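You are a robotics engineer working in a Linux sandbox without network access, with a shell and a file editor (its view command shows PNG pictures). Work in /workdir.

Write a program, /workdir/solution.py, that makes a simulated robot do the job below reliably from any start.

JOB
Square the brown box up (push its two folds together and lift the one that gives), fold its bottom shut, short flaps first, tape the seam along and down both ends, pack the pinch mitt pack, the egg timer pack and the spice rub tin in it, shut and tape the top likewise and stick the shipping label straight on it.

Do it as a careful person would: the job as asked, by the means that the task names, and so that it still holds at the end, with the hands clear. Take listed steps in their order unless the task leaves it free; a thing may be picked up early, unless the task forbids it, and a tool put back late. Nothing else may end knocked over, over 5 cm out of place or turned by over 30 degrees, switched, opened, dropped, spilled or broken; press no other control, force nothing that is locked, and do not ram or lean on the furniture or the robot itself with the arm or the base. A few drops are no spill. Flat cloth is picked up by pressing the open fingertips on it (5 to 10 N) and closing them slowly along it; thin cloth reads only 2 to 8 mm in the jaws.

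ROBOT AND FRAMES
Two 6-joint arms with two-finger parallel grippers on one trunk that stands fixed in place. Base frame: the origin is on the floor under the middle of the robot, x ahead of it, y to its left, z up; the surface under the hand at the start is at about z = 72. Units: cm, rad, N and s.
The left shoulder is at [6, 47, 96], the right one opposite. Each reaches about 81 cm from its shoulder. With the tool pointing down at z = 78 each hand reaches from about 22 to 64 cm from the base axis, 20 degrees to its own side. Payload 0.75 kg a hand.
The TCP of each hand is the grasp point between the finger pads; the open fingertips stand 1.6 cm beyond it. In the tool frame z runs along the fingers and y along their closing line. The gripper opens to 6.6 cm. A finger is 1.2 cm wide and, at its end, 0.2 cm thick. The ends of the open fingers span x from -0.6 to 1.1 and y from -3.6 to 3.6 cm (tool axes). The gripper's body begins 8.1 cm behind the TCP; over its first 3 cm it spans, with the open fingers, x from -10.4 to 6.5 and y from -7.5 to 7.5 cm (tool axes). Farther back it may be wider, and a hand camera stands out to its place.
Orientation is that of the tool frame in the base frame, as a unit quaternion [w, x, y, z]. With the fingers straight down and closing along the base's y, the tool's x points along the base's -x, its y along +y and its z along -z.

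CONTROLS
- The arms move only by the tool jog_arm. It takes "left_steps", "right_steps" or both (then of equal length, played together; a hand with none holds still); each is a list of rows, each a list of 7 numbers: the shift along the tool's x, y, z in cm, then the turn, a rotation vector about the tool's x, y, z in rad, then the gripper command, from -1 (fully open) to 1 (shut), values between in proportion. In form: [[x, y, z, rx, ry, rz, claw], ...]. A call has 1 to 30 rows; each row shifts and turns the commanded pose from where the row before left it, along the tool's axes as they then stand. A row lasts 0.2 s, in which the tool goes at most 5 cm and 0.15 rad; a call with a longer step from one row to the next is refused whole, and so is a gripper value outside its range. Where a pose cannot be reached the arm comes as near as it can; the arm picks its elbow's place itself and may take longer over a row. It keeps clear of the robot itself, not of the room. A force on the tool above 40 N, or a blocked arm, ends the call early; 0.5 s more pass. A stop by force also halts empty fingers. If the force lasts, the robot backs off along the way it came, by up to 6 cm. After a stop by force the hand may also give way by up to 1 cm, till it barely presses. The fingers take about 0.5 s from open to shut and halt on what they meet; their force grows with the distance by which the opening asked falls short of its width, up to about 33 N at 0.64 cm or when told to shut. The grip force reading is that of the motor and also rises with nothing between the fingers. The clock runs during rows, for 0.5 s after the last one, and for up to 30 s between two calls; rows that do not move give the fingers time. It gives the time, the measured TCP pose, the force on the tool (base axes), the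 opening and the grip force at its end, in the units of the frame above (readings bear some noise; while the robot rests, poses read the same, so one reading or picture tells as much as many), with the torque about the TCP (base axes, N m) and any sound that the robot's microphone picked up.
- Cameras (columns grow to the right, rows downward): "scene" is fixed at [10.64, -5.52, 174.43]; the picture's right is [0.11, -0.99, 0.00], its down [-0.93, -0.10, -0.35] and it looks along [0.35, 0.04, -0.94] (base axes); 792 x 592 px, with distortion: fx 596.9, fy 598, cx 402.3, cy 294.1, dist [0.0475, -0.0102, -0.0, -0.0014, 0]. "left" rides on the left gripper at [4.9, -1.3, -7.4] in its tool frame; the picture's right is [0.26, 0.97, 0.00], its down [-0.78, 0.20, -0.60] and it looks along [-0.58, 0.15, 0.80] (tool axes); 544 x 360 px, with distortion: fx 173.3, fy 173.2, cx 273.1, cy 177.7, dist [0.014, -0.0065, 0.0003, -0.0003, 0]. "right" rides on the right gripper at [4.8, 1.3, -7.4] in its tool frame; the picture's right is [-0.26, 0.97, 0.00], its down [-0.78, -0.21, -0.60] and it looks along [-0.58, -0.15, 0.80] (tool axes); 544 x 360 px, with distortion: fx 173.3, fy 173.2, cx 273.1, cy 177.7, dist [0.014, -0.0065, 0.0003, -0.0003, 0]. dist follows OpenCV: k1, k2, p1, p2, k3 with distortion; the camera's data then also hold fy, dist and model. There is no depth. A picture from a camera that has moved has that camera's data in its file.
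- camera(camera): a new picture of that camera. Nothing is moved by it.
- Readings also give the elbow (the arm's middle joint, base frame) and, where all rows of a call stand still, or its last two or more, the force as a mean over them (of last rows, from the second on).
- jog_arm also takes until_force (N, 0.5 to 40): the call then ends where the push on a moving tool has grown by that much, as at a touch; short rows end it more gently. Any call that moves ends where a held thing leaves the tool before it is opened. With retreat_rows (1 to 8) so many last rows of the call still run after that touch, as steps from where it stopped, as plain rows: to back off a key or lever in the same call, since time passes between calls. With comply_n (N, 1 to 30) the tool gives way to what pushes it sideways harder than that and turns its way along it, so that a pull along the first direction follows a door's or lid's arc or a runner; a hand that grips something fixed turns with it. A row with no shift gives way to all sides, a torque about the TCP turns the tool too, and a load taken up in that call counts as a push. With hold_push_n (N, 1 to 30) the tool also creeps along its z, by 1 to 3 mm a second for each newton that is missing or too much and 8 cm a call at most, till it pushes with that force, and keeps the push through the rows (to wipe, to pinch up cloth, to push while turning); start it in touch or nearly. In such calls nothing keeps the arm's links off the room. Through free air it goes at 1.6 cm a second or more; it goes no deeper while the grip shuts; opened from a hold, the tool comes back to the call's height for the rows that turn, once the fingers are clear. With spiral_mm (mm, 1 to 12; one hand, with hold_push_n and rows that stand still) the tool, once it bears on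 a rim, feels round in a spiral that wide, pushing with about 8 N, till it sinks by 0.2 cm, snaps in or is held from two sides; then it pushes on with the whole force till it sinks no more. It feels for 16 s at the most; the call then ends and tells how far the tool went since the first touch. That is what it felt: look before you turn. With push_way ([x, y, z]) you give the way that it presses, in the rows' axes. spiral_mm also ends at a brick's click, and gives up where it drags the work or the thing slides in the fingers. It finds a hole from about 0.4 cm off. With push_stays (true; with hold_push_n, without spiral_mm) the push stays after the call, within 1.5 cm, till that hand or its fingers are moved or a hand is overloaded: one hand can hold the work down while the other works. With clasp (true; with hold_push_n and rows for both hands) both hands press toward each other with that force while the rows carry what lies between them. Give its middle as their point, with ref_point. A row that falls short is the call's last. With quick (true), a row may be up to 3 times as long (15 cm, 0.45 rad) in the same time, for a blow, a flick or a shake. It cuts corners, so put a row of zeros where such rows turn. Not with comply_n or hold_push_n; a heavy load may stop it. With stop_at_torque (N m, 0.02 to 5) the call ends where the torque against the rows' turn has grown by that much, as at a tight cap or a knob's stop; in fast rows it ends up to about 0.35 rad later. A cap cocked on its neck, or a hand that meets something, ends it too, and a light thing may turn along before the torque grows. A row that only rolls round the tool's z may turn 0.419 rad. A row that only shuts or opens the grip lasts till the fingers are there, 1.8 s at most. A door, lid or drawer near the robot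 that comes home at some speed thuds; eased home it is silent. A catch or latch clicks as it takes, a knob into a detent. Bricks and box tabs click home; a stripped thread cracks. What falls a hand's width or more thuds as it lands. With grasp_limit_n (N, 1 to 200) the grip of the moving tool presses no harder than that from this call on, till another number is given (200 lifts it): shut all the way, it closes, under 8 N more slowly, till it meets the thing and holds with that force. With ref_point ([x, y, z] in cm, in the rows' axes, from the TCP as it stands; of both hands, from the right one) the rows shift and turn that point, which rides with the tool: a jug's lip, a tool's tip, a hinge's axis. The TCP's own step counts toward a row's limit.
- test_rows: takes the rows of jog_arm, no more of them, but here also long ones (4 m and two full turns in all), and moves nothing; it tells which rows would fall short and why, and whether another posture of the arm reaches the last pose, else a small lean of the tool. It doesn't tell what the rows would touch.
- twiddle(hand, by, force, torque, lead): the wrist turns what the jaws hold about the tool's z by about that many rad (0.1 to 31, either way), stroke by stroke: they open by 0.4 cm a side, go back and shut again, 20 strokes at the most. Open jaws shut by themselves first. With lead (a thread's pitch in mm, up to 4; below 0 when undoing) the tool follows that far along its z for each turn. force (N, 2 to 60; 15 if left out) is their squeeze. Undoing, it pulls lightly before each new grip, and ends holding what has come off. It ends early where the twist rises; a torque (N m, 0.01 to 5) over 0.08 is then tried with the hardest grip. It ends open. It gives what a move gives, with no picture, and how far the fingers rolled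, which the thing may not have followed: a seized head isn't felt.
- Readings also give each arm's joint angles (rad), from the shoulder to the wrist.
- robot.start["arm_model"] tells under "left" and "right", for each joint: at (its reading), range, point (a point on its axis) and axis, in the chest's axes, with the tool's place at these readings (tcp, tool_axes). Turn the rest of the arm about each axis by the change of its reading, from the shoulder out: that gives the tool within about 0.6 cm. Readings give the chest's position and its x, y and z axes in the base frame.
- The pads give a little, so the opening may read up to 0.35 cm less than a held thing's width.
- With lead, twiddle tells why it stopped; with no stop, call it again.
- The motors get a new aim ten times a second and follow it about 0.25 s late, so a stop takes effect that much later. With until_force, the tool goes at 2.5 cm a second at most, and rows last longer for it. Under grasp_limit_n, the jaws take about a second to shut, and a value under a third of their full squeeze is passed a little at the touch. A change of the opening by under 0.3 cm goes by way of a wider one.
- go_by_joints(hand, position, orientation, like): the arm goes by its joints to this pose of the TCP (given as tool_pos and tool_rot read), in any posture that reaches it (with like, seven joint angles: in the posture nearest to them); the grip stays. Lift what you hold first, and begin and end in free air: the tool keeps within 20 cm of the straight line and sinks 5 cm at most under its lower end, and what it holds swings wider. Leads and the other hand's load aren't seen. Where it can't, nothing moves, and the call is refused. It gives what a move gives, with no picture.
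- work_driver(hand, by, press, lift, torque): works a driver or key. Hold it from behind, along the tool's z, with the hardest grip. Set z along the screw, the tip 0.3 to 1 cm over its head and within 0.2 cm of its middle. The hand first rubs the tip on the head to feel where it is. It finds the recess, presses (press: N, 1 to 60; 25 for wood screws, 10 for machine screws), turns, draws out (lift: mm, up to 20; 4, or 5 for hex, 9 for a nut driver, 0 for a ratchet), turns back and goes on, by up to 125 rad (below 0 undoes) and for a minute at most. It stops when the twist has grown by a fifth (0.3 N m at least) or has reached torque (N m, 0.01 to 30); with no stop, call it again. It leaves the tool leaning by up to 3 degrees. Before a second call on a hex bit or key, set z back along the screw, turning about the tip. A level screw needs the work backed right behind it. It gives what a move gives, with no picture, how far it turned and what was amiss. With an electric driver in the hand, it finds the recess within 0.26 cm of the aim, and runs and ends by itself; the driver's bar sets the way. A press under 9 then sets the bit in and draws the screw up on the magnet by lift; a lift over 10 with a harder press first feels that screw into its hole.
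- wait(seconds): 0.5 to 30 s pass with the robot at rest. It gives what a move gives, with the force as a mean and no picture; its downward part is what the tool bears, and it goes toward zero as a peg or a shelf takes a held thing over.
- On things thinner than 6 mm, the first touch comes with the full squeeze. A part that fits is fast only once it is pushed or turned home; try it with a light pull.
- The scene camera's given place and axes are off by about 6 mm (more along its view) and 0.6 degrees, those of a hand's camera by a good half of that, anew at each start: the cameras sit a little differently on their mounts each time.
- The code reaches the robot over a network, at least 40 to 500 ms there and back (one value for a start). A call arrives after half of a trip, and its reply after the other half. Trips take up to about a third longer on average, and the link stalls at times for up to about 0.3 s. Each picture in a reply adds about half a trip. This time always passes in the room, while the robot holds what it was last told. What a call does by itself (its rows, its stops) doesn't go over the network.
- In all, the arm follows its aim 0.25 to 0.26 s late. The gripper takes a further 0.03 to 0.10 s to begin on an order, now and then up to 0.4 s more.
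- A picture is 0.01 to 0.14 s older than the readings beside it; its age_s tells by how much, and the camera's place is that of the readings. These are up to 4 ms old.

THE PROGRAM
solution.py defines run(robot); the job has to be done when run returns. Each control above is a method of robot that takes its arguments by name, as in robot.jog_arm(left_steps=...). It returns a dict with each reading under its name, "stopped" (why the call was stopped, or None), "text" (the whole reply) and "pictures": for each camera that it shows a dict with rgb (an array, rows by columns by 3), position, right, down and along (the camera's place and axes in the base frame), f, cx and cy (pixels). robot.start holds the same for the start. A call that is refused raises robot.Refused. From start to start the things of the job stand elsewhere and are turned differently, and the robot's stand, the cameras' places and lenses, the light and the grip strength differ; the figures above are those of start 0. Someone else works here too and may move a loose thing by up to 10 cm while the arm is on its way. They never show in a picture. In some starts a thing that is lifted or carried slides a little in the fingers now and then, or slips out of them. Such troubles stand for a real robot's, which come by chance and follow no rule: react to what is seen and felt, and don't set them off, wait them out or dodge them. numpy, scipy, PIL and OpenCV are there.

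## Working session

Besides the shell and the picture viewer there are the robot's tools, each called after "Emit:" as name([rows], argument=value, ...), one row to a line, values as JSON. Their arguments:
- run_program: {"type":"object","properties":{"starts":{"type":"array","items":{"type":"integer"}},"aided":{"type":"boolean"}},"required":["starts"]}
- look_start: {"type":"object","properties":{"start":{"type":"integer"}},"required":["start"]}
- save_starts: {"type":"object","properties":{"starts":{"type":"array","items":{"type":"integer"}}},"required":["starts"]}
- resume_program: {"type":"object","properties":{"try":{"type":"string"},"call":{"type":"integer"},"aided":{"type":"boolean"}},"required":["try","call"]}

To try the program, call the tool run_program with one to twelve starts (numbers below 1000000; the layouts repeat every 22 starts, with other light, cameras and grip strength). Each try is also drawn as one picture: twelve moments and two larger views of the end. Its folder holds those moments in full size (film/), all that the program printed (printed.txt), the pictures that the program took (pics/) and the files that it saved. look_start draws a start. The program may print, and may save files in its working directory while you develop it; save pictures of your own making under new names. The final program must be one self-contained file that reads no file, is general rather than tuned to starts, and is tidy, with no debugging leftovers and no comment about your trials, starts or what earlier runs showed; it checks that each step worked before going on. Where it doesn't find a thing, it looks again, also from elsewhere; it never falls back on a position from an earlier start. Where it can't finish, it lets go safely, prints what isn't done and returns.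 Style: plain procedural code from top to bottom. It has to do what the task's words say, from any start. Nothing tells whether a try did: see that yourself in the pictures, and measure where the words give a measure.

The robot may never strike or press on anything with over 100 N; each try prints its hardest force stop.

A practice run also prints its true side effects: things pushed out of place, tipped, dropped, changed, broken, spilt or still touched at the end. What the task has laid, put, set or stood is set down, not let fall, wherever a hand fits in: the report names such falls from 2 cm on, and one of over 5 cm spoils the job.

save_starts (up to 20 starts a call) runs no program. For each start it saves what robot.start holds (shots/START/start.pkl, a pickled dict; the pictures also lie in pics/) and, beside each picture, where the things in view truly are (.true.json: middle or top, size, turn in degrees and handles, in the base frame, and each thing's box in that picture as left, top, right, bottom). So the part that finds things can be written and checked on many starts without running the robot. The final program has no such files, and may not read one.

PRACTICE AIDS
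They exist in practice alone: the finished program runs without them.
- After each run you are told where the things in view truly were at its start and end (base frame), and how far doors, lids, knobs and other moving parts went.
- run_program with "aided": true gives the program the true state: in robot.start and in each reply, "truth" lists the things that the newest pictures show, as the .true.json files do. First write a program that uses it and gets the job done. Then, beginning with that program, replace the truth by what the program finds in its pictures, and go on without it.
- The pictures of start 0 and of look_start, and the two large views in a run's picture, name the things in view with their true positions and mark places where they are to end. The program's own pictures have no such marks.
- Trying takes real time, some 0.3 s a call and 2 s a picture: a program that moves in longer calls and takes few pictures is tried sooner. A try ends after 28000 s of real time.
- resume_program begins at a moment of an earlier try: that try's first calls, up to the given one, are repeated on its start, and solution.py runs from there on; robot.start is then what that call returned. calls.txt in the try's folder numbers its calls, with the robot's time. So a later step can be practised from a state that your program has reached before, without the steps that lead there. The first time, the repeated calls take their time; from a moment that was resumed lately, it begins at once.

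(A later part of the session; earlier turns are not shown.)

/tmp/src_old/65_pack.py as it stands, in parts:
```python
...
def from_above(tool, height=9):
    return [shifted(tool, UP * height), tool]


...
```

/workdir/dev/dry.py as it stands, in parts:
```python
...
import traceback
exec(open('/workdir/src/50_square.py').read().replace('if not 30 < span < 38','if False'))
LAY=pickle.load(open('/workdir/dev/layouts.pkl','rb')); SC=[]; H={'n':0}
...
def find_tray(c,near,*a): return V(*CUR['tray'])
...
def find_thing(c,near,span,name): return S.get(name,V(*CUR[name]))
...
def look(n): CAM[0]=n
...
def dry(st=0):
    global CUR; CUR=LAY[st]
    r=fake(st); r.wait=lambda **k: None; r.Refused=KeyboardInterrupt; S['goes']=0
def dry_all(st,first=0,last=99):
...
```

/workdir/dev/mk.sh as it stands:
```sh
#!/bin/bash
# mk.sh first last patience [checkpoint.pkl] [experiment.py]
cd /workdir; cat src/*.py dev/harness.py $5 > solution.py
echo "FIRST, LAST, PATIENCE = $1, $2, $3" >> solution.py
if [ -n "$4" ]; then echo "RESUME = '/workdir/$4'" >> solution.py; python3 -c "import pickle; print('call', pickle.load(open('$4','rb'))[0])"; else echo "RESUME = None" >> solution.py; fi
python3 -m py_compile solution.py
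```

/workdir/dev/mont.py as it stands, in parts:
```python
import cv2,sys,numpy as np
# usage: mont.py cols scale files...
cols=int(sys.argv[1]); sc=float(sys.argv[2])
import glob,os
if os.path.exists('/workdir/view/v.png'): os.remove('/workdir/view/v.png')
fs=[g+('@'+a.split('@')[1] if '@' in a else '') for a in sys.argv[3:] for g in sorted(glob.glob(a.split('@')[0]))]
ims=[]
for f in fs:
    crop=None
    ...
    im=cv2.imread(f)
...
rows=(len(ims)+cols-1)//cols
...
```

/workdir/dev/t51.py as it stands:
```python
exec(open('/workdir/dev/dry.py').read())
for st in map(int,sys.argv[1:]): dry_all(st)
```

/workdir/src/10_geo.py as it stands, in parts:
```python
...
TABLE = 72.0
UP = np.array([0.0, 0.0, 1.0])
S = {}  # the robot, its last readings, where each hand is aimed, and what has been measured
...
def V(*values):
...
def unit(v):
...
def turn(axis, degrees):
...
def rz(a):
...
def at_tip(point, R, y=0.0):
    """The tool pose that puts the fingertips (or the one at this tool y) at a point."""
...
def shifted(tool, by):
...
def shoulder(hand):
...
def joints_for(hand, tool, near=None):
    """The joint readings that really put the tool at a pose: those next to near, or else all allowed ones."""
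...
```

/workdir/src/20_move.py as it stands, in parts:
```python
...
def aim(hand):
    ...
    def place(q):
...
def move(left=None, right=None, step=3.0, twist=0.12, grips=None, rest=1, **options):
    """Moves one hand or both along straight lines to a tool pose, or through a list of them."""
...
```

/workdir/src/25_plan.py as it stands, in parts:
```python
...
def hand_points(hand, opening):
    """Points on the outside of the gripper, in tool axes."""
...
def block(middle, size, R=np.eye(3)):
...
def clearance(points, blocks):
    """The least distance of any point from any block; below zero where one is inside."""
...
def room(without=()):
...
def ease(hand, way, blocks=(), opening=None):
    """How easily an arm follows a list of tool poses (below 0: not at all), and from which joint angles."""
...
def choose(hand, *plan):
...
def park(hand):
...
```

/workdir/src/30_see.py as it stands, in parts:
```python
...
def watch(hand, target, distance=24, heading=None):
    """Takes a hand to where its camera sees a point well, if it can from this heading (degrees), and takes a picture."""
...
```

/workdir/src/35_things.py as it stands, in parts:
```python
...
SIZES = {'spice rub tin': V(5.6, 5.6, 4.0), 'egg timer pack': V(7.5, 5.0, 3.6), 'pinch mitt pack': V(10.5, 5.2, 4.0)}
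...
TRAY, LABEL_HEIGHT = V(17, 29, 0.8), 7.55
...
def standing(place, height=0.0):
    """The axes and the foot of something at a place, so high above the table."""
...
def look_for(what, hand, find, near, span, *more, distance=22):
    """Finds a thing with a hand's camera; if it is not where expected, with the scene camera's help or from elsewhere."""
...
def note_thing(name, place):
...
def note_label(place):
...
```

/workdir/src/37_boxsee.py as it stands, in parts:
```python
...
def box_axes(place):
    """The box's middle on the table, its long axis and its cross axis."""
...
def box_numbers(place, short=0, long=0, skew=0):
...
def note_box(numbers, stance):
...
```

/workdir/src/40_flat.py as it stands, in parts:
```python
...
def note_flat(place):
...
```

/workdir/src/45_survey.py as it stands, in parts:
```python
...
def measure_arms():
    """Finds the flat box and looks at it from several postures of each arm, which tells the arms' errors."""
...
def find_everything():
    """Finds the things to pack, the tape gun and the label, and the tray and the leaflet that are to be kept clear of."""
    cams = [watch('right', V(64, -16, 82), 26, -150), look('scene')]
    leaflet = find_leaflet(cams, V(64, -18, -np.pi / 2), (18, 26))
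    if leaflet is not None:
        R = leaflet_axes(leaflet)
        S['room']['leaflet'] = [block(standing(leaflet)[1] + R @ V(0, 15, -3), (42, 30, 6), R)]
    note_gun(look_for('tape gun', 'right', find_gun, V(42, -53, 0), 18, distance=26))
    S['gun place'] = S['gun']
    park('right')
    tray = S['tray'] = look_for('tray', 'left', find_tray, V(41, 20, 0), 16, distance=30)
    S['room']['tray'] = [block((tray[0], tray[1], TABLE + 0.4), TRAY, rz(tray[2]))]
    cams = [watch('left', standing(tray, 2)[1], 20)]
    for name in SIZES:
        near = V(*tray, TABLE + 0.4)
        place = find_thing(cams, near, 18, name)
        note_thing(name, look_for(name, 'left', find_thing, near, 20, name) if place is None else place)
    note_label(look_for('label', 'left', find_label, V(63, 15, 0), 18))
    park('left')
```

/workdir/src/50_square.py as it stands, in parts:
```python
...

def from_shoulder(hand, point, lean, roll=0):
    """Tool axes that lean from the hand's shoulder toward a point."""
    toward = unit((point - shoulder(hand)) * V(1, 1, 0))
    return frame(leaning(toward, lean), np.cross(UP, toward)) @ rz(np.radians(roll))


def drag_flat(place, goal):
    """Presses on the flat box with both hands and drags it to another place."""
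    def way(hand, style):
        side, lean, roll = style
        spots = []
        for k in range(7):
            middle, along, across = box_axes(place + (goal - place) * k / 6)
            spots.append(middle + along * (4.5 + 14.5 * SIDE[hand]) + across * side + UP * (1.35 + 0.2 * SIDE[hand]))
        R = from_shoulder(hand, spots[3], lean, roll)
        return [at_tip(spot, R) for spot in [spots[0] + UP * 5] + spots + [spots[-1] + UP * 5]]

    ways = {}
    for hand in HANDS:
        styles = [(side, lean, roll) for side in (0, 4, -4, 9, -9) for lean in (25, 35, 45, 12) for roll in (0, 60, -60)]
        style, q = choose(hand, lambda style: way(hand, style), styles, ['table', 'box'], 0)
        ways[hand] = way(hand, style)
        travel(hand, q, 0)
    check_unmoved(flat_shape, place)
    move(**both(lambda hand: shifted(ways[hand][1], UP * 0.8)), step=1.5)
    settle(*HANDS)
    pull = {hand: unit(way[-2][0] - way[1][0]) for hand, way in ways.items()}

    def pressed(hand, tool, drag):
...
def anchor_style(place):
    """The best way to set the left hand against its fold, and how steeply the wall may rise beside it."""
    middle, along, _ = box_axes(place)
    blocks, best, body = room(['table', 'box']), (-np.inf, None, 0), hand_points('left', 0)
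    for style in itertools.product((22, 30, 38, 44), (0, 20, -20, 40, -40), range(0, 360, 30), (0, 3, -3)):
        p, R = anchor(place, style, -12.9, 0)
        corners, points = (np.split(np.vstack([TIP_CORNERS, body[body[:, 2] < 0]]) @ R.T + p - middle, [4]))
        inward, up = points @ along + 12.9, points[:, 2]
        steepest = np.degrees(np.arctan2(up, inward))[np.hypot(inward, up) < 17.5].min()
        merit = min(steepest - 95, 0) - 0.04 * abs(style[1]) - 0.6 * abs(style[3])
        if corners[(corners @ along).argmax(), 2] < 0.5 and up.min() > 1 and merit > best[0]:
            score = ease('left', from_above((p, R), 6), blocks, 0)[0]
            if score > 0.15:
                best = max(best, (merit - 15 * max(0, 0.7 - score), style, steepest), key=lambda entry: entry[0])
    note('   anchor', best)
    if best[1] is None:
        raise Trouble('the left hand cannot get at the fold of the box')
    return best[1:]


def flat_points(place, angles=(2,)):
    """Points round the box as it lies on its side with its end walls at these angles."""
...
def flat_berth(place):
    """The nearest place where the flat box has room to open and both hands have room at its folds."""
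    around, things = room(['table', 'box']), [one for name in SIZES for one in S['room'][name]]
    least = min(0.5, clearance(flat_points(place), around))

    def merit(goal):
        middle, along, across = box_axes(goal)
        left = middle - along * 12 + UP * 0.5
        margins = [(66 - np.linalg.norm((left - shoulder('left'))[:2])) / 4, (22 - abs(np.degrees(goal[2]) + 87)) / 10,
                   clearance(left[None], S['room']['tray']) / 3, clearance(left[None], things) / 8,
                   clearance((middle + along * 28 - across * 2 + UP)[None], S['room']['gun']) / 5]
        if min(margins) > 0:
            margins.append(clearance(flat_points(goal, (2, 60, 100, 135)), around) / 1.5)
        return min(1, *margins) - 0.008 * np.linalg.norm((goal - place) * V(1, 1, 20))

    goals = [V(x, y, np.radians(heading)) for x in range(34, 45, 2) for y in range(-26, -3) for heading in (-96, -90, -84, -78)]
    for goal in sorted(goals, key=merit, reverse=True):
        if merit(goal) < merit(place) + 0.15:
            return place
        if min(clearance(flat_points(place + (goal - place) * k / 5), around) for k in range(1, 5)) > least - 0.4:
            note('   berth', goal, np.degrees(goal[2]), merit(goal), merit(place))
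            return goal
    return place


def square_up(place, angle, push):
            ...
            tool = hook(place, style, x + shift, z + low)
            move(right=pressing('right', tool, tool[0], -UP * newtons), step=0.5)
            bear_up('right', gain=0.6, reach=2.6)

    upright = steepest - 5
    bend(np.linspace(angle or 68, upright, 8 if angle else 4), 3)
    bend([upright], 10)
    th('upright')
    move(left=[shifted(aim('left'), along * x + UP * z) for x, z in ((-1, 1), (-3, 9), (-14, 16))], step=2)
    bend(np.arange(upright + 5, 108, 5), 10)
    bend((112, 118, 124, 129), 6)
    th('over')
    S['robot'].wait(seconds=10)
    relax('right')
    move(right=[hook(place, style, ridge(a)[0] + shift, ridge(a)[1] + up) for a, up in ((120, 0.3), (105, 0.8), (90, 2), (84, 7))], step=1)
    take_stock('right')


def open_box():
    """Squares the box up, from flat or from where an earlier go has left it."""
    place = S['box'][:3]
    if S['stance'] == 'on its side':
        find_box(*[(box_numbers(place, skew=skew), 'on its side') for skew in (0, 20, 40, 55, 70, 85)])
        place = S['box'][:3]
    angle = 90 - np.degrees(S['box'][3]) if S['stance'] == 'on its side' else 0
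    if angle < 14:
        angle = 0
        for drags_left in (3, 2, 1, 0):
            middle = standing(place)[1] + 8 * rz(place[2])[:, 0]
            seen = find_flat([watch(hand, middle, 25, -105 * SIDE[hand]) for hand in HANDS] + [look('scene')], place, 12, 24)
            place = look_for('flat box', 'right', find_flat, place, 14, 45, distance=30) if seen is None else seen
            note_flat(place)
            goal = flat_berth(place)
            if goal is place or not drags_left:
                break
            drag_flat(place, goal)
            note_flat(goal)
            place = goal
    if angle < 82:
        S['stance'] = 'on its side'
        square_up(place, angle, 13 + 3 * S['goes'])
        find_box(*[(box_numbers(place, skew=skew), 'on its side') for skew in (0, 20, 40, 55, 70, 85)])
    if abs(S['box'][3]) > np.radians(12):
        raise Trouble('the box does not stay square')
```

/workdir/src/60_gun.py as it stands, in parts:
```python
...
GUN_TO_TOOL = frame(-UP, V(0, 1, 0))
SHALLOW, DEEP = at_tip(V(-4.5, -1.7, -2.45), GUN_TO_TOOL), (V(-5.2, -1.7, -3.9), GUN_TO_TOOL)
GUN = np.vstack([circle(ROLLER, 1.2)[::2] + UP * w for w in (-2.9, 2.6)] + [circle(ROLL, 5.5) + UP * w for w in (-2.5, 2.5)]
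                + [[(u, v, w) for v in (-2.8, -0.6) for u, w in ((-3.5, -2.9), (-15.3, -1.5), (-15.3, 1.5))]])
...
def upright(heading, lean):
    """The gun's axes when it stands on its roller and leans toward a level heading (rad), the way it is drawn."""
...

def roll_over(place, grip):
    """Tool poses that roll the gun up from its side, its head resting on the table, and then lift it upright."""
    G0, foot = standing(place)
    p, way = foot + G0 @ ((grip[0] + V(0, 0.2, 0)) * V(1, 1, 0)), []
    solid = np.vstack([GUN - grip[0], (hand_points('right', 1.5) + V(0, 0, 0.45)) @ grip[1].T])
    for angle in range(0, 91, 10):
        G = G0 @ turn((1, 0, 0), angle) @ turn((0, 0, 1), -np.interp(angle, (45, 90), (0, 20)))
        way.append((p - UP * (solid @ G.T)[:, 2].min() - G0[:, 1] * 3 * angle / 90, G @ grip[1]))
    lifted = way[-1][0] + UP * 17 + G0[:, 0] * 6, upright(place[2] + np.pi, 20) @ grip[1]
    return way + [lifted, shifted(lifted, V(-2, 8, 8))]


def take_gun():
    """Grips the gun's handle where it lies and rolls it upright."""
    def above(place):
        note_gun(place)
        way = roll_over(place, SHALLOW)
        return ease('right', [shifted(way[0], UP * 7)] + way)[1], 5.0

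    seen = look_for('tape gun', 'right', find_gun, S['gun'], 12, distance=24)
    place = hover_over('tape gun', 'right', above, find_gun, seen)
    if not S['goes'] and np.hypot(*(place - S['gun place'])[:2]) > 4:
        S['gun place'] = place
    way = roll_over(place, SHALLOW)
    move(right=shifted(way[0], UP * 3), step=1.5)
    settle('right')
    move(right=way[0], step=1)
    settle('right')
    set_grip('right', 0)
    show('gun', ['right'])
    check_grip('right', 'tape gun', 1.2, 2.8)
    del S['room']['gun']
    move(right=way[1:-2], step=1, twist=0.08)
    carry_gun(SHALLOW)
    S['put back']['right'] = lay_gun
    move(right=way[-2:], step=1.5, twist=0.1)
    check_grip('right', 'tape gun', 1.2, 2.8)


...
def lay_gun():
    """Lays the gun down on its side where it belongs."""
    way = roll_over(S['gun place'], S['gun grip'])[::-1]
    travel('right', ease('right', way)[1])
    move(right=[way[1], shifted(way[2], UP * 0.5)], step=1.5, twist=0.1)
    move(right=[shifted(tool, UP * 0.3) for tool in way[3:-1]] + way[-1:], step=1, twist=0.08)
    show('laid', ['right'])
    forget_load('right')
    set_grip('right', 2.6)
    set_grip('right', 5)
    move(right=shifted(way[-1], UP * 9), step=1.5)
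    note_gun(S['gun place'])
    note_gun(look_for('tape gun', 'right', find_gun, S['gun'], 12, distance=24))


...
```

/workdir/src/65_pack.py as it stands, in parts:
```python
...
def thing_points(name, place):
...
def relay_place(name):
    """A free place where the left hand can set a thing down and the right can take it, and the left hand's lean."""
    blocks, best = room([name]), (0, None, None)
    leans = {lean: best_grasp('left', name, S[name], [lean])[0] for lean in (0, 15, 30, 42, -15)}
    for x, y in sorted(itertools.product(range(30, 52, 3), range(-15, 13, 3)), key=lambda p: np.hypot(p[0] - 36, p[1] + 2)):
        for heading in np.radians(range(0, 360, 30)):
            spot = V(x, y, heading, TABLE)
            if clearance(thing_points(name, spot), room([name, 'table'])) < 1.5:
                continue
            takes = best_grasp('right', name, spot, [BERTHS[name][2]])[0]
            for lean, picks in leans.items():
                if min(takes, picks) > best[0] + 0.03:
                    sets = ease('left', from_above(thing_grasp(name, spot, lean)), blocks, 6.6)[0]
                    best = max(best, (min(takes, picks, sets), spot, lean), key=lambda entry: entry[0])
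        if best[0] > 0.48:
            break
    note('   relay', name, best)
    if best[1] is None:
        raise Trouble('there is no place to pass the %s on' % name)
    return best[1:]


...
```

View /workdir/view/v.png

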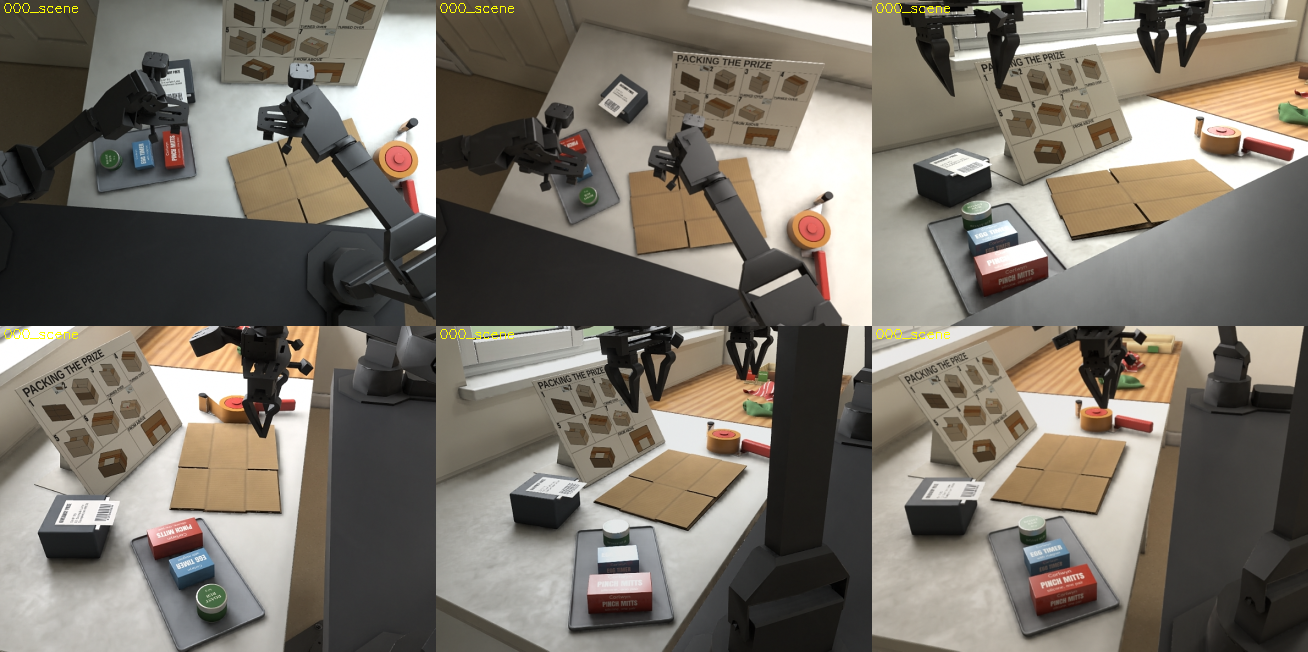

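```bash
cd /workdir && python3 - <<'E'
p='/workdir/src/60_gun.py'; s=open(p).read()
a=s.index('def roll_over'); b=s.index('def take_gun')
s=s[:a]+'''def roll_over(place, grip):
    """Tool poses that come down to the lying gun, roll it up with its head resting on the table, and lift it upright.

    Also returns the joint angles to begin from.
    """
    G0, foot = standing(place)
    p = foot + G0 @ ((grip[0] + V(0, 0.2, 0)) * V(1, 1, 0))
    solid = np.vstack([GUN - grip[0], (hand_points('right', 1.5) + V(0, 0, 0.45)) @ grip[1].T])

    def way(swing):
        tools = []
        for angle in range(0, 91, 10):
            heading = place[2] + np.radians(swing) * angle / 90
            G = rz(heading) @ turn((1, 0, 0), angle) @ turn((0, 0, 1), -np.interp(angle, (45, 90), (0, 20)))
            tools.append((p - UP * (solid @ G.T)[:, 2].min() - G0[:, 1] * 3 * angle / 90, G @ grip[1]))
        lifted = tools[-1][0] + UP * 17 + G0[:, 0] * 6, upright(heading + np.pi, 20) @ grip[1]
        return from_above(tools[0], 7) + tools[1:] + [lifted, shifted(lifted, V(-2, 8, 8))]

    swing, q = choose('right', way, (0, -12, -24, -36, -48), ['gun', 'table'], 1.5)
    return way(swing), q


'''+s[b:]
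s=s.replace("""        way = roll_over(place, SHALLOW)
        return ease('right', [shifted(way[0], UP * 7)] + way)[1], 5.0
""","""        return roll_over(place, SHALLOW)[1], 5.0
""")
s=s.replace("""    way = roll_over(place, SHALLOW)
    move(right=shifted(way[0], UP * 3), step=1.5)""","""    way = roll_over(place, SHALLOW)[0][1:]
    move(right=shifted(way[0], UP * 3), step=1.5)""")
s=s.replace("way = roll_over(S['gun place'], S['gun grip'])[::-1]","way = roll_over(S['gun place'], S['gun grip'])[0][:0:-1]")
open(p,'w').write(s)
p='/workdir/src/50_square.py'; s=open(p).read()
s=s.replace("""    move(left=[shifted(aim('left'), along * x + UP * z) for x, z in ((-1, 1), (-3, 9), (-14, 16))], step=2)
""","""    move(left=[shifted(aim('left'), along * x + UP * z) for x, z in ((-1, 1), (-3, 8))], step=2)
    note_box(box_numbers(place), 'on its side')
    park('left')
""")
s=s.replace("score = ease('left', from_above((p, R), 6), blocks, 0)[0]","score = ease('left', from_above((p, R), 6) + [(p - along * 2 + UP * 8, R)], blocks, 0)[0]")
s=s.replace("""        if merit(goal) < merit(place) + 0.15:
            return place
        if min(""","""        if merit(goal) < merit(place) + 0.15:
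            return place
        if np.linalg.norm((goal - place) * V(1, 1, 20)) > 1.2 and min(""")
open(p,'w').write(s)
p='/workdir/src/45_survey.py'; s=open(p).read()
s=s.replace("""    note_label(look_for('label', 'left', find_label, V(63, 15, 0), 18))
""","""    note_label(look_for('label', 'left', find_label, V(63, 15, 0), 18))
    feet = [middle + R @ (half * (x, y, 0)) for name in ('box', 'tray', 'feeder', 'gun')
            for middle, R, half in S['room'][name] for x in (-1, 1) for y in (-1, 1)]
    S['known table'] = cv2.convexHull(np.float32(feet)[:, :2].copy())
""")
open(p,'w').write(s)
p='/workdir/src/65_pack.py'; s=open(p).read()
s=s.replace("""            if clearance(thing_points(name, spot), room([name, 'table'])) < 1.5:
                continue
""","""            on_table = cv2.pointPolygonTest(S['known table'], (x, y), True) > 4
            if not on_table or clearance(thing_points(name, spot), room([name, 'table'])) < 1.5:
                continue
""")
open(p,'w').write(s)
E
cat > dev/dryall <<'E'
#!/bin/bash
cd /workdir; export OMP_NUM_THREADS=1 OPENBLAS_NUM_THREADS=1
timeout 550 python3 dev/t51.py 0 1 2 3 4 5 6 7 8 9 10 > /tmp/a.txt 2>&1 &  timeout 550 python3 dev/t51.py 11 12 13 14 15 16 17 18 19 20 21 > /tmp/b.txt 2>&1; wait; cat /tmp/a.txt /tmp/b.txt | sed -E 's/ \| [0-9]+:P(1\.[0-9]|0\.[89])\([^)]*\)//g; s/ \| 1[0-2]:R0\.[5-9]//g' | cut -c1-250
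E
chmod +x dev/dryall; dev/dryall
cat > dev/t52.py <<'E'
exec(open('/workdir/dev/dry.py').read())
for st in (18,20):
    dry(st); measure_arms(); find_everything(); place=V(*CUR['flat'])
    around=room(['table','box']); print(st,{n:round(clearance(flat_points(place),b),1) for n,b in S['room'].items()})
    if st==20:
        m,al,ac=box_axes(place)
        for side in (0,4,9,11):
          for lean in (35,45,55):
            sp=m+al*-10+ac*side+UP*1.15
            print(side,lean,sp,[(round(ease('left',from_above(at_tip(sp,from_shoulder('left',sp,lean,r)),5))[0],1),round(ease('left',from_above(at_tip(sp,from_shoulder('left',sp,lean,r)),5),room(['table','box']),0)[0],1)) for r in (0,60,-60)])
E
python3 dev/t52.py | sed 's/np.float64//g'
```

```text
0 5s 2:B-0.0>1.0(40,-10,-96)
1 5s 3:P1.0(38,-10,-88)
2 7s 3:P1.0(38,-13,-88)
3 7s 2:B0.7>1.0(40,-10,-78)
4 6s 2:B0.6>1.0(36,-9,-90)
5 6s 2:B0.6>1.0(38,-8,-90)
6 5s 3:P1.0(38,-10,-88)
7 6s 2:B-0.1>0.9(36,-7,-90)
8 5s 2:r0.5
9 5s 2:r0.4 | 8:l0.3
10 8s 2:B-0.1>0.9(38,-14,-84) | 14:P0.6(39.5,-14,3)
11 5s 3:P1.0(38,-10,-88)
12 6s 2:B0.2>1.0(44,-8,-84)
13 7s 2:B-0.3>1.0(44,-12,-96)
14 10s 2:B-2.4>1.0(40,-18,-78) | 11:R0.4 | 14:P0.7(40.5,-17,3)
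15 7s 2:B-0.1>1.0(40,-17,-84)
16 6s 3:P1.0(38,-15,-88)
17 6s 2:B-0.2>0.9(36,-15,-90)
18 6s 2:r0.0
19 6s 3:P1.0(38,-14,-88)
20 0s 2:B-0.8>0.7(34,-21,-90) l0.0 !! the left hand has no way to do the next step @ [('open_box', 213), ('drag_flat', 29)]
21 5s 2:B-1.5>0.9(38,-18,-90)
18 {'table': (0.4), 'bench': (11.3), 'leaflet': (4.9), 'box': (-0.7), 'gun': (1.3), 'tray': (1.3), 'spice rub tin': (4.5), 'egg timer pack': (13.6), 'pinch mitt pack': (21.9), 'feeder': (16.4), 'label': (19.3)}
20 {'table': (0.4), 'bench': (-8.0), 'leaflet': (11.0), 'box': (-0.7), 'gun': (1.0), 'tray': (8.9), 'spice rub tin': (29.8), 'egg timer pack': (20.9), 'pinch mitt pack': (12.0), 'feeder': (19.6), 'label': (18.9)}
0 35 [ 24.55 -21.53  73.15] [(-inf, -inf), (-inf, -inf), (-inf, -inf)]
0 45 [ 24.55 -21.53  73.15] [((0.2), (-2.2)), ((0.2), (-1.9)), ((0.2), (-1.5))]
0 55 [ 24.55 -21.53  73.15] [((0.0), (-2.3)), ((0.0), (-2.0)), ((0.0), (-1.6))]
4 35 [ 28.26 -20.03  73.15] [(-inf, -inf), (-inf, -inf), (-inf, -inf)]
4 45 [ 28.26 -20.03  73.15] [((0.3), (-0.8)), ((0.3), (-0.3)), ((0.3), (0.2))]
4 55 [ 28.26 -20.03  73.15] [((0.0), (-1.0)), ((0.0), (-0.8)), ((0.0), (0.0))]
9 35 [ 32.9  -18.16  73.15] [(-inf, -inf), (-inf, -inf), (-inf, -inf)]
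9 45 [ 32.9  -18.16  73.15] [((0.3), (0.3)), ((0.3), (0.3)), ((0.3), (0.3))]
9 55 [ 32.9  -18.16  73.15] [((0.0), (0.0)), ((0.0), (0.0)), ((0.0), (-0.1))]
11 35 [ 34.75 -17.41  73.15] [(-inf, -inf), (-inf, -inf), (-inf, -inf)]
11 45 [ 34.75 -17.41  73.15] [((0.3), (0.3)), ((0.3), (0.3)), ((0.3), (0.3))]
11 55 [ 34.75 -17.41  73.15] [((0.0), (0.0)), ((0.0), (0.0)), ((0.0), (-0.1))]
```

```bash
cd /workdir && python3 - <<'E'
p='/workdir/src/50_square.py'; s=open(p).read()
s=s.replace('''def from_shoulder(hand, point, lean, roll=0):
    """Tool axes that lean from the hand's shoulder toward a point."""
    toward = unit((point - shoulder(hand)) * V(1, 1, 0))
''','''def from_shoulder(hand, point, lean, swing, roll):
    """Tool axes that lean from the hand's shoulder toward a point, or by a swing to one side of it."""
    toward = rz(np.radians(swing)) @ unit((point - shoulder(hand)) * V(1, 1, 0))
''')
s=s.replace("""        side, lean, roll = style
        spots = []""","""        side, spots = style[0], []""")
s=s.replace("R = from_shoulder(hand, spots[3], lean, roll)","R = from_shoulder(hand, spots[3], *style[1:])")
s=s.replace("""        styles = [(side, lean, roll) for side in (0, 4, -4, 9, -9) for lean in (25, 35, 45, 12) for roll in (0, 60, -60)]
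""","""        styles = [(side, lean, swing, roll) for swing in (0, -25, 25) for side in (0, 4, -4, 9, -9)
                  for lean in (25, 35, 45, 12, 55) for roll in (0, 60, -60)]
""")
open(p,'w').write(s)
E
cat > dev/t52.py <<'E'
exec(open('/workdir/dev/dry.py').read())
dry_all(20)
dry(18); measure_arms(); find_everything(); place=V(*CUR['flat']); print(CUR)
for x in (34,38,44):
  for y in (-9,-11,-13):
    g=V(x,y,-np.pi/2); m,al,ac=box_axes(g)
    print(x,y,{n:float(round(clearance(flat_points(g,(2,60,100,135)),b),1)) for n,b in S['room'].items() if n in('gun','tray','spice rub tin','bench')},round(clearance((m+al*28-ac*2+UP)[None],S['room']['gun']),1))
E
python3 dev/t52.py | sed 's/np.float64//g' | cut -c1-900
```

```text
20 1s 2:B-0.8>0.7(34,-21,-90) l0.0 !! the left hand has no way to do the next step @ [('open_box', 213), ('drag_flat', 29)]
{'spice rub tin': array([45.  , 10.9 ,  3.04, 72.4 ]), 'egg timer pack': array([46.  , 20.1 ,  3.04, 72.4 ]), 'pinch mitt pack': array([47.  , 29.  ,  2.97, 72.4 ]), 'flat': array([44.  , -8.6 , -1.57]), 'tray': array([46.  , 20.1 ,  3.04]), 'gun': array([ 44., -44.,   0.]), 'label': array([62.2 , 25.9 ,  0.09]), 'leaflet': array([ 67.8 , -18.7 ,  -1.29])}
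34 -9 {'bench': 1.3, 'gun': 0.7, 'tray': 1.5, 'spice rub tin': 0.9} 7.5
34 -11 {'bench': 1.3, 'gun': -1.0, 'tray': 2.7, 'spice rub tin': 2.0} 5.5
34 -13 {'bench': 1.3, 'gun': -1.0, 'tray': 4.1, 'spice rub tin': 3.5} 3.5
38 -9 {'bench': 5.3, 'gun': 1.0, 'tray': 1.5, 'spice rub tin': 1.1} 7.2
38 -11 {'bench': 5.3, 'gun': -0.4, 'tray': 2.4, 'spice rub tin': 2.1} 5.5
38 -13 {'bench': 5.3, 'gun': -1.0, 'tray': 3.9, 'spice rub tin': 3.7} 3.5
44 -9 {'bench': 11.3, 'gun': 1.0, 'tray': 1.5, 'spice rub tin': 1.2} 2.8
44 -11 {'bench': 11.3, 'gun': -0.4, 'tray': 2.4, 'spice rub tin': 2.2} 1.4
44 -13 {'bench': 11.3, 'gun': -1.0, 'tray': 3.9, 'spice rub tin': 3.8} 0.1
```

```bash
cd /workdir && sed -i "s|clearance((middle + along \* 28 - across \* 2 + UP)\[None\], S\['room'\]\['gun'\]) / 5\]|(clearance((middle + along * 28 - across * 2 + UP)[None], S['room']['gun']) - 2) / 3]|" src/50_square.py && cat > dev/t52.py <<'E'
exec(open('/workdir/dev/dry.py').read())
dry(20); measure_arms(); find_everything(); place=V(*CUR['flat']); goal=V(34,-21,-np.pi/2)
for k in range(7):
    m,al,ac=box_axes(place+(goal-place)*k/6); sp=m-al*10+ac*9+UP*1.15
    if k==0: R=from_shoulder('left',sp,45,0,60)
    t=at_tip(sp,R); print(sp,joints_for('left',t),[round(ease('left',[t],b,0)[0],1) for n,b in S['room'].items()])
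print(list(S['room']))
E
python3 dev/t52.py | sed 's/np.float64//g' | cut -c1-900
```

```text
[ 32.9  -18.16  73.15] [array([ 1.18,  1.11,  1.  , -0.01,  0.25, -1.03])] [(0.3), (0.3), (0.3), (-0.2), (0.3), (0.3), (0.3), (0.3), (0.3), (0.3), (0.3)]
[ 34.65 -16.84  73.15] [array([ 1.14,  1.09,  1.04,  0.11,  0.23, -1.18])] [(0.4), (0.4), (0.4), (-0.2), (0.4), (0.4), (0.4), (0.4), (0.4), (0.4), (0.4)]
[ 36.37 -15.58  73.15] [array([ 1.11,  1.08,  1.07,  0.24,  0.22, -1.34]), array([ 1.11,  1.08,  1.07, -2.9 , -0.22,  1.8 ])] [(0.5), (0.5), (0.5), (-0.0), (0.5), (0.5), (0.5), (0.5), (0.5), (0.5), (0.5)]
[ 38.08 -14.37  73.15] [array([ 1.07,  1.07,  1.09,  0.38,  0.21, -1.5 ]), array([ 1.07,  1.07,  1.09, -2.76, -0.21,  1.64])] [(0.5), (0.5), (0.5), (0.5), (0.5), (0.5), (0.5), (0.5), (0.5), (0.5), (0.5)]
[ 39.75 -13.2   73.15] [array([ 1.03,  1.06,  1.1 ,  0.5 ,  0.22, -1.64]), array([ 1.03,  1.06,  1.1 , -2.64, -0.22,  1.5 ])] [(0.5), (0.5), (0.5), (0.5), (0.5), (0.5), (0.5), (0.5), (0.1), (0.5), (0.5)]
[ 41.39 -12.08  73.15] [array([ 0.99,  1.06,  1.11,  0.6 ,  0.23, -1.76]), array([ 0.99,  1.06,  1.11, -2.54, -0.23,  1.38])] [(0.5), (0.5), (0.5), (0.5), (0.5), (0.5), (0.5), (0.5), (-0.3), (0.5), (0.5)]
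[ 43.   -11.    73.15] [array([ 0.96,  1.06,  1.11,  0.67,  0.25, -1.86]), array([ 0.96,  1.06,  1.11, -2.47, -0.25,  1.28])] [(0.5), (0.5), (0.5), (0.5), (0.5), (0.5), (0.5), (0.5), (-0.7), (0.5), (0.5)]
['table', 'bench', 'leaflet', 'box', 'gun', 'tray', 'spice rub tin', 'egg timer pack', 'pinch mitt pack', 'feeder', 'label']
```

```bash
cd /workdir && python3 - <<'E'
p='/workdir/src/50_square.py'; s=open(p).read()
s=s.replace("""            drag_flat(place, goal)
            note_flat(goal)
            place = goal
""","""            goal = place + (goal - place) / np.ceil(np.linalg.norm(goal - place) / 8)
            drag_flat(place, goal)
            note_flat(goal)
            place = goal
""").replace("for drags_left in (3, 2, 1, 0):","for drags_left in (4, 3, 2, 1, 0):")
open(p,'w').write(s)
E
dev/dryall; dev/mk.sh 0 17 0
```

```text
0 4s 2:B-0.0>1.0(40,-10,-96)
1 5s 3:P1.0(38,-10,-88)
2 5s 3:P1.0(38,-13,-88)
3 7s 2:B0.7>1.0(40,-10,-78)
4 8s 2:B0.6>1.0(36,-9,-90)
5 7s 2:B0.4>1.0(38,-8,-90)
6 6s 3:P1.0(38,-10,-88)
7 7s 2:B-0.7>0.9(36,-7,-90)
8 6s 2:r0.5
9 6s 2:B0.7>1.0(38,-17,-84) | 8:l0.3
10 10s 2:B-0.1>0.9(38,-14,-84) | 14:P0.6(39.5,-14,3)
11 6s 3:P1.0(38,-10,-88)
12 6s 2:B0.2>1.0(44,-8,-84)
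13 7s 2:B-0.3>1.0(44,-12,-96)
14 11s 2:B-2.4>1.0(40,-18,-78) | 11:R0.4 | 14:P0.7(40.5,-17,3)
15 7s 2:B-0.1>1.0(40,-17,-84)
16 6s 3:P1.0(38,-15,-88)
17 7s 2:B-0.2>0.9(36,-15,-90)
18 6s 2:B0.4>0.6(38,-9,-90)
19 6s 3:P1.0(38,-14,-88)
20 11s 2:B-0.8>0.7(34,-21,-90) l0.3 B-3.1>0.7(34,-21,-90) l0.5 | 3:P0.7(35,-20,-82) | 8:l0.2 | 11:R0.3 | 13:P0.6(35,-20,-82)
21 7s 2:B-1.5>0.9(38,-18,-90)
```

Emit:
run_program(starts=[3], aided=true)

```text
start 3: the program ran to its end; ended at 522 s after 212 calls; force stops 0; side effects: none; picture: runs/078_start3/film.png
truly, at the start (base frame, cm): brown box middle [39.9, -10.8, 72.2], turned -73.0 degrees; pinch mitt pack middle [47.4, 15.0, 74.4], turned 37.0 degrees; brown box inside top [35.6, -12.2, 80.3], turned -73.0 degrees; egg timer pack middle [41.5, 21.8, 74.2], turned 41.0 degrees; spice rub tin middle [35.5, 28.8, 74.4], turned 41.0 degrees; shipping label middle [66.6, 18.4, 79.5], turned -83.0 degrees; brown box left bottom flap middle [30.3, -9.6, 72.8], turned to 0.0 degrees (shut 90.0, open 0.0); prize tray middle [41.5, 21.8, 72.4], turned 41.0 degrees; brown box left wall middle [38.7, -7.0, 72.8], turned to 2.0 degrees (shut 90.0, open 0.0); brown box front bottom flap middle [31.2, -13.6, 72.2], turned to 0.0 degrees (shut 90.0, open 0.0); brown box left top flap middle [47.0, -4.4, 72.8], turned to 0.0 degrees (shut 90.0, open 0.0); brown box front top flap middle [48.6, -8.1, 72.2], turned to 0.0 degrees (shut 90.0, open 0.0); brown box back bottom flap middle [35.9, -28.8, 73.1], turned to 0.0 degrees (shut 90.0, open 0.0); brown box back wall middle [44.7, -26.1, 73.1], turned to 178.0 degrees (shut 90.0, open 0.0); brown box back top flap middle [53.4, -23.4, 73.1], turned to 0.0 degrees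 (shut 90.0, open 0.0); brown box right bottom flap middle [37.5, -32.5, 72.5], turned to -0.0 degrees (shut 90.0, open 0.0)
truly, at the end (base frame, cm): brown box middle [39.6, -22.9, 85.1], turned 2.0 degrees; pinch mitt pack middle [47.4, 15.0, 74.4], turned 37.0 degrees; egg timer pack middle [41.5, 21.8, 74.2], turned 41.0 degrees; spice rub tin middle [35.5, 28.8, 74.4], turned 41.0 degrees; shipping label middle [66.6, 18.4, 79.5], turned -83.0 degrees; brown box front bottom flap middle [39.5, -19.7, 92.8], turned to 51.4 degrees (shut 90.0, open 0.0); brown box left bottom flap middle [31.5, -15.1, 89.5], turned to 94.4 degrees (shut 90.0, open 0.0); brown box left wall middle [27.5, -15.1, 85.1], turned to 87.6 degrees (shut 90.0, open 0.0); brown box back bottom flap middle [39.8, -9.5, 93.0], turned to 47.3 degrees (shut 90.0, open 0.0); brown box right bottom flap middle [47.8, -14.3, 89.7], turned to 92.4 degrees (shut 90.0, open 0.0); brown box front top flap middle [39.6, -22.9, 76.0], turned to 0.6 degrees (shut 90.0, open 0.0); brown box left top flap middle [27.5, -15.1, 76.4], turned to 0.0 degrees (shut 90.0, open 0.0); brown box back wall middle [39.8, -6.5, 85.1], turned to 92.4 degrees (shut 90.0, open 0.0); brown box right wall middle [51.9, -14.4, 85.1], turned to 87.6 degrees (shut 90.0, open 0.0); prize tray middle [41.5, 21.8, 72.4], turned 41.0 degrees; red tape gun middle [42.9, -48.9, 74.9], turned -8.0 degrees
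truly, parts that move: brown box left bottom flap turns from 90 (shut) to 0 (open) degrees: 0 at the start, 0 to 155.2 on the way, 94.4 at the end; brown box left wall turns from 90 (shut) to 0 (open) degrees: 2 at the start, 2 to 135 on the way, 87.6 at the end; brown box front bottom flap turns from 90 (shut) to 0 (open) degrees: 0 at the start, -1.6 to 87.4 on the way, 51.4 at the end; brown box left top flap turns from 90 (shut) to 0 (open) degrees: 0 at the start, 0 to 0 on the way, 0 at the end; brown box front top flap turns from 90 (shut) to 0 (open) degrees: 0 at the start, -0.1 to 3.1 on the way, 0.6 at the end; brown box back bottom flap turns from 90 (shut) to 0 (open) degrees: 0 at the start, 0 to 81 on the way, 47.3 at the end; brown box back wall turns from 90 (shut) to 0 (open) degrees: 178 at the start, 45 to 178 on the way, 92.4 at the end; brown box back top flap turns from 90 (shut) to 0 (open) degrees: 0 at the start, -0.6 to 2.7 on the way, 0.4 at the end
Trouble: the tape gun is not properly in the right hand
.py", line 2144, in succeeds
    action()
    ~~~~~~^^
  File "solution.py", line 2258, in f
    if H.get('troubles', 0) + S['goes'] > PATIENCE: raise SystemError('out of patience')
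                                                    ^^^^^^^^^^^^^^^^^^^^^^^^^^^^^^^^^^^^
SystemError: out of patience
```

```bash
cd /workdir && dev/LS 1 190
```

```text
## runs/078_start3
=== 0 find the flat box go 0 call 0 t0 cpu 0
 saw [3] flat [39.91 -10.94 -72.84] ERR [0.01 -0.14 0.16] [222. 0.99] 
 views sllllllrrrrrr
 saw [31] flat [39.91 -10.57 -72.64] ERR False [] 
=== 1 find the other things go 0 call 31 t66 cpu 7
 saw [34] leaflet [72.2 -14.2 -84.] ERR [-9.4 -0.6 -2.] [0. 0.24] 
 saw [36] gun [42.85 -48.83 -5.86] ERR [0.45 0.27 0.14] [0.95 0.97] 
 saw [39] tray [37.11 26.13 40.66] ERR [-4.39 4.33 -0.34] [0.77 0.21] 
 saw [41] spice rub tin [34.92 28.73 40.97] ERR [-0.58 -0.07 -0.03] [0.63 0.69] 
 saw [41] egg timer pack [40.81 21.75 41.07] ERR [-0.69 -0.05 0.07] [0.85 0.52] 
 saw [41] pinch mitt pack [47.03 14.68 38.78] ERR [-0.37 -0.32 1.78] [0.71 0.45] 
 saw [43] label [66.03 18.55 6.46] ERR [-0.57 0.15 -0.54] [0.99 0.47] 
=== 2 square the box up go 0 call 44 t87 cpu 8
 saw [49] flat [39.97 -10.62 -72.61] ERR False [544. 0.97] 
 berth [40. -9. -1.36] -78.0 0.9801404553634 0.6231192811827669
 choose left ((1.0), (0, 12, 0, 0))
 choose right ((1.0), (0, 12, 0, 0))
 unmoved 0.77 0.73 [-1.2 0. 0.]
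dragged [58] l tip [38.5 1.57 72.77] lag [-0.26 -0.55 0.56] [-1. -1. -0.] F [10. -15. -5.] gap 0.01
dragged [58] r tip [43.71 -27.34 73.51] lag [0.62 -0.24 0.54] [0. -0. -1.] F [11. 4. -4.] gap 0.0
 saw [64] flat [40.46 -8.86 -78.7] ERR False [537. 0.99] 
 anchor ((-3.984880280368799), (38, 0, 90, 0), (91.0151197196312))
 choose right ((1.0), (9, -1, 0))
 unmoved 0.75 0.75 [0. 0. 0.]
 floor [-0.2 0.15]
# rise [81] t171 bbf:0 btf:0 bw:114 fbf:0 ftf:0 lbf:0 ltf:0 lw:66 rbf:0 rtf:0 rw:66 | ([41.6, -8.1, 72.2], -80.0, 0)
rise [81] l tip [40.25 4.27 71.95] lag [1.52 1.27 -0.09] [0. -0. 2.] F [-3. 11. 8.] gap 0.0
rise [81] r tip [43.74 -23.8 87.27] lag [-1.22 7.34 0.88] [-0. -1. -2.] F [1. -8. 2.] gap 5.12
 span 32.66684597807683
# upright [88] t184 bbf:0 btf:0 bw:93 fbf:0 ftf:0 lbf:0 ltf:0 lw:87 rbf:0 rtf:0 rw:87 | ([41.5, -8.2, 72.3], -81.0, 1)
upright [88] l tip [40.26 4.26 71.95] lag [1.53 1.26 -0.09] [0. -0. 2.] F [-2. 12. 9.] gap 0.0
upright [88] r tip [42.61 -18.44 88.73] lag [0.51 0.37 0.85] [1. -1. 0.] F [-1. -8. 29.] gap 4.98
# over [101] t209 bbf:0 btf:0 bw:45 fbf:1 ftf:0 lbf:0 ltf:0 lw:135 rbf:0 rtf:0 rw:135 | ([40.9, -11.0, 72.2], -81.0, 0)
over [101] l tip [29.55 34.52 101.84] lag [-0.21 -0.08 -0.15] [-0. 0. -0.] F [4. -1. 0.] gap 0.0
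over [101] r tip [40.75 -8.81 84.13] lag [0.75 -0.96 -0.49] [-1. 0. -2.] F [-10. -18. 22.] gap 5.08
 saw [108] box [40.66 -12.37 -79.86] [-4. 1. 1. 0. 2.] ERR [0.16 -0.27 -0.25] [0.84 0.55 0.13 0.15 0.11 0.12] bbf:0 btf:0 bw:86 fbf:1 ftf:0 lbf:0 ltf:0 lw:94 rbf:0 rtf:0 rw:94
=== 3 stand the box upside down go 0 call 108 t235 cpu 14
 place 0.99 [38. -12.] -88.0
 choose left ((0.98), (24, 0, -1))
 choose right ((0.98), (40, 0, 1))
 unmoved 0.95 0.95 [0. 0. 0.]
# turned [123] t270 bbf:0 btf:1 bw:94 fbf:1 ftf:0 lbf:0 ltf:0 lw:86 rbf:0 rtf:0 rw:86 | ([30.2, -11.9, 85.1], -88.0, 90)
turned [123] l tip [39.92 3.51 85.97] lag [0.06 -0.04 0.02] [0. 0. -0.] F [10. -8. -9.] gap 6.61
turned [123] r tip [40.79 -27.46 85.98] lag [-0.15 -0.08 0.03] [0. -0. 0.] F [12. 2. -7.] gap 6.63
 saw [130] box [38.7 -12.08 -88.3] [4. 4. -1. 2. 2.] ERR [0.35 0.12 -0.41] [0.83 0.13] bbf:0 btf:1 bw:94 fbf:1 ftf:0 lbf:0 ltf:0 lw:86 rbf:0 rtf:0 rw:86
=== 4 fold the short bottom flaps go 0 call 130 t286 cpu 16
 choose left ((0.99), 1)
 choose right ((0.99), 1)
 unmoved 0.94 0.94 [0. 0. 0.]
# folded [147] t323 bbf:0 btf:-1 bw:90 fbf:-2 ftf:3 lbf:151 ltf:0 lw:90 rbf:147 rtf:0 rw:90 | ([30.5, -12.6, 85.1], -89.0, 90)
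folded [147] l tip [38.02 -2.88 86.35] lag [-0.4 -0.33 0.14] [-0. -0. -0.] F [-4. 4. 3.] gap 2.02
folded [147] r tip [38.72 -21.11 86.41] lag [-0.27 0.5 0.2] [0. -0. 1.] F [2. 3. 7.] gap 2.02
 saw [154] box [38.93 -12.09 -88.83] [0. 87. 86. -0. 0.] ERR [0.13 0.26 -0.24] [0.81 0.73 0.78] bbf:0 btf:-0 bw:90 fbf:-2 ftf:2 lbf:95 ltf:0 lw:90 rbf:92 rtf:0 rw:90
=== 5 fold the long bottom flaps go 0 call 154 t370 cpu 18
 place 0.98 [39.5 -14.] 3.0
 choose right ((1.0), 1)
 unmoved 0.93 0.93 [0. 0. 0.]
slid [162] r tip [39.73 -22.53 95.56] lag [0.05 -0.32 0.26] [-0. -0. -1.] F [-4. -3. 0.] gap 0.28
 saw [169] box [40.01 -14.45 1.93] [3. 85. 78. 2. -1.] ERR [0.26 0.25 0.04] [0.8 0.22] bbf:0 btf:0 bw:92 fbf:0 ftf:1 lbf:94 ltf:0 lw:88 rbf:92 rtf:0 rw:88
 choose left ((0.99), 1)
 choose right ((0.98), 1)
 unmoved 0.92 0.92 [0. 0. 0.]
# folded [189] t436 bbf:77 btf:0 bw:92 fbf:84 ftf:1 lbf:94 ltf:0 lw:88 rbf:92 rtf:0 rw:88 | ([39.7, -22.9, 85.1], 2.0, 90)
folded [189] l tip [40.16 -12.63 92.02] lag [0.2 -0.34 1.26] [-1. -1. 0.] F [3. -1. 9.] gap 2.97
folded [189] r tip [40.13 -16.64 91.38] lag [0.04 -0.02 0.62] [1. -0. -0.] F [2. 1. 9.] gap 3.0
 saw [196] box [39.89 -14.42 1.78] [3. 84. 88. 49. 53.] ERR [0.19 0.33 0.14] [0.77 0.58 0.61 0.4] bbf:47 btf:0 bw:92 fbf:51 ftf:1 lbf:94 ltf:0 lw:88 rbf:92 rtf:0 rw:88
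=== 6 tape the bottom go 0 call 196 t482 cpu 22
 saw [198] gun [42.52 -48.64 -5.4] ERR [0.12 0.46 0.6] [0.92 0.97] 
 choose right ((0.98), -12)
 saw [200] gun [43.05 -48.74 -5.41] ERR [0.65 0.36 0.59] [0.96 1.] 
 choose right ((0.98), -12)
gun [206] r tip [38.68 -49.72 72.57] lag [0.24 0.09 0.12] [-0. -0. 0.] F [-1. 0. 15.] gap 3.21
TROUBLE 206 the tape gun is not properly in the right hand [' ~~~~~~~~^^', " check_grip('right', 'tape gun', 1.2, 2.8)", ' File "solution.py", line 399, in check_grip']
=== 6 tape the bottom go 1 call 212 t522 cpu 22
SystemError: out of patience
END call 212 t522 cpu 22
```

```bash
cd /workdir && grep -h -E "^(both|laid|deep|gripped|shut)" runs/05[0-9]*/log.txt runs/06*/log.txt | grep " r " | sed -E 's/lag.*gap/gap/' | head -12; python3 dev/mont.py 2 1 runs/078_start3/0039_left.png runs/078_start3/0200_right.png runs/078_start3/0193_left.png runs/078_start3/0195_right.png
```

```text
both [165] r tip [ 35.94  -7.37 117.84] gap 2.18 23.9
deep [169] r tip [ 35.66  -4.34 118.91] gap 1.45 24.1
both [164] r tip [ 35.84  -7.49 117.67] gap 2.17 23.4
laid [203] r tip [ 36.52 -51.16  72.07] gap 1.38 23.8
laid [217] r tip [ 36.42 -50.76  72.37] gap 1.37 24.1
both [460] r tip [ 35.88  -7.4  117.99] gap 2.18 23.4
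laid [499] r tip [ 35.58 -50.84  72.26] gap 1.28 23.6
laid [494] r tip [ 35.97 -50.43  72.08] gap 1.29 24.1
```

View /workdir/view/v.png

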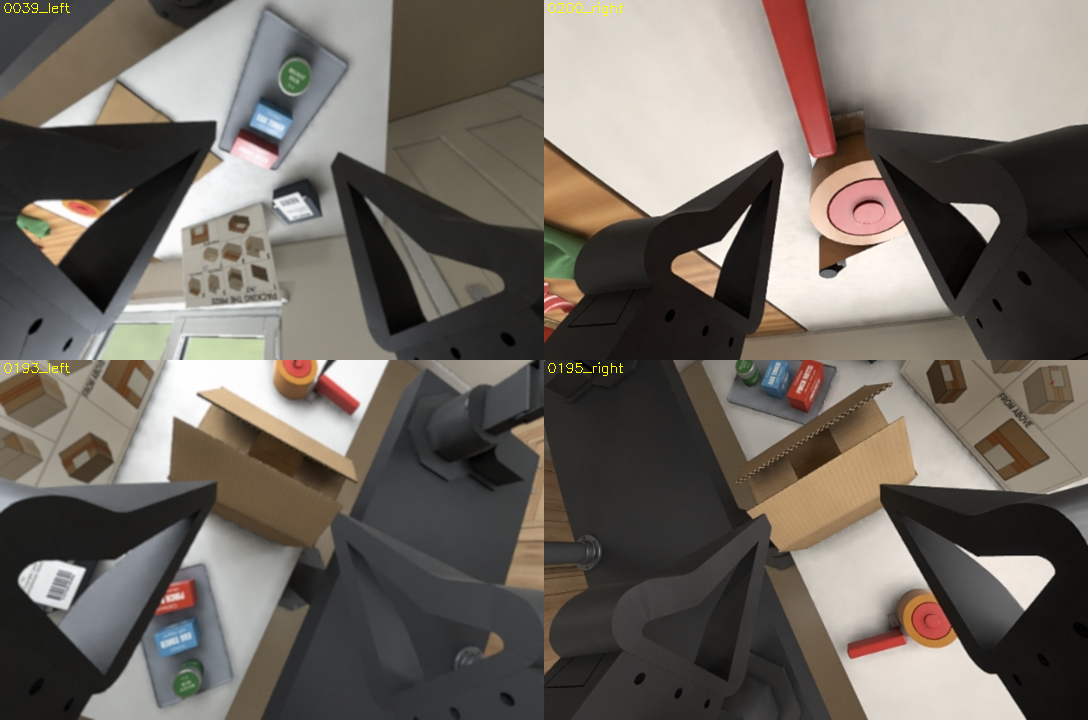

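```bash
cd /workdir && python3 - <<'E'
p='/workdir/src/45_survey.py'; s=open(p).read()
a=s.index("    tray = S['tray']"); b=s.index("    note_label(look_for")
s=s[:a]+"""    near = V(41, 20, 0, TABLE + 0.4)
    cams = [watch('left', standing(near, 2)[1], 27)]
    for name in SIZES:
        place = find_thing(cams, near, 24, name)
        note_thing(name, look_for(name, 'left', find_thing, near, 24, name) if place is None else place)
    near = np.mean([S[name][:3] for name in SIZES], 0)
    tray = find_tray([watch('left', standing(near)[1], 30), look('scene')], near, 3)
    S['tray'] = look_for('tray', 'left', find_tray, near, 5, distance=30) if tray is None else tray
    S['room']['tray'] = [block(standing(S['tray'], 0.4)[1], TRAY, rz(S['tray'][2]))]
"""+s[b:]
open(p,'w').write(s)
p='/workdir/src/60_gun.py'; s=open(p).read()
s=s.replace("at_tip(V(-4.5, -1.7, -2.45), GUN_TO_TOOL)","at_tip(V(-5.4, -1.7, -2.45), GUN_TO_TOOL)")
open(p,'w').write(s)
E
cat > dev/fix.py <<'E'
def experiment():
    S['tray'] = V(41.5, 21.8, np.radians(41)); S['room']['tray'] = [block(standing(S['tray'], 0.4)[1], TRAY, rz(S['tray'][2]))]
E
dev/mk.sh 6 17 0 runs/078_start3/cp_6.pkl dev/fix.py
```

```text
call 196
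```

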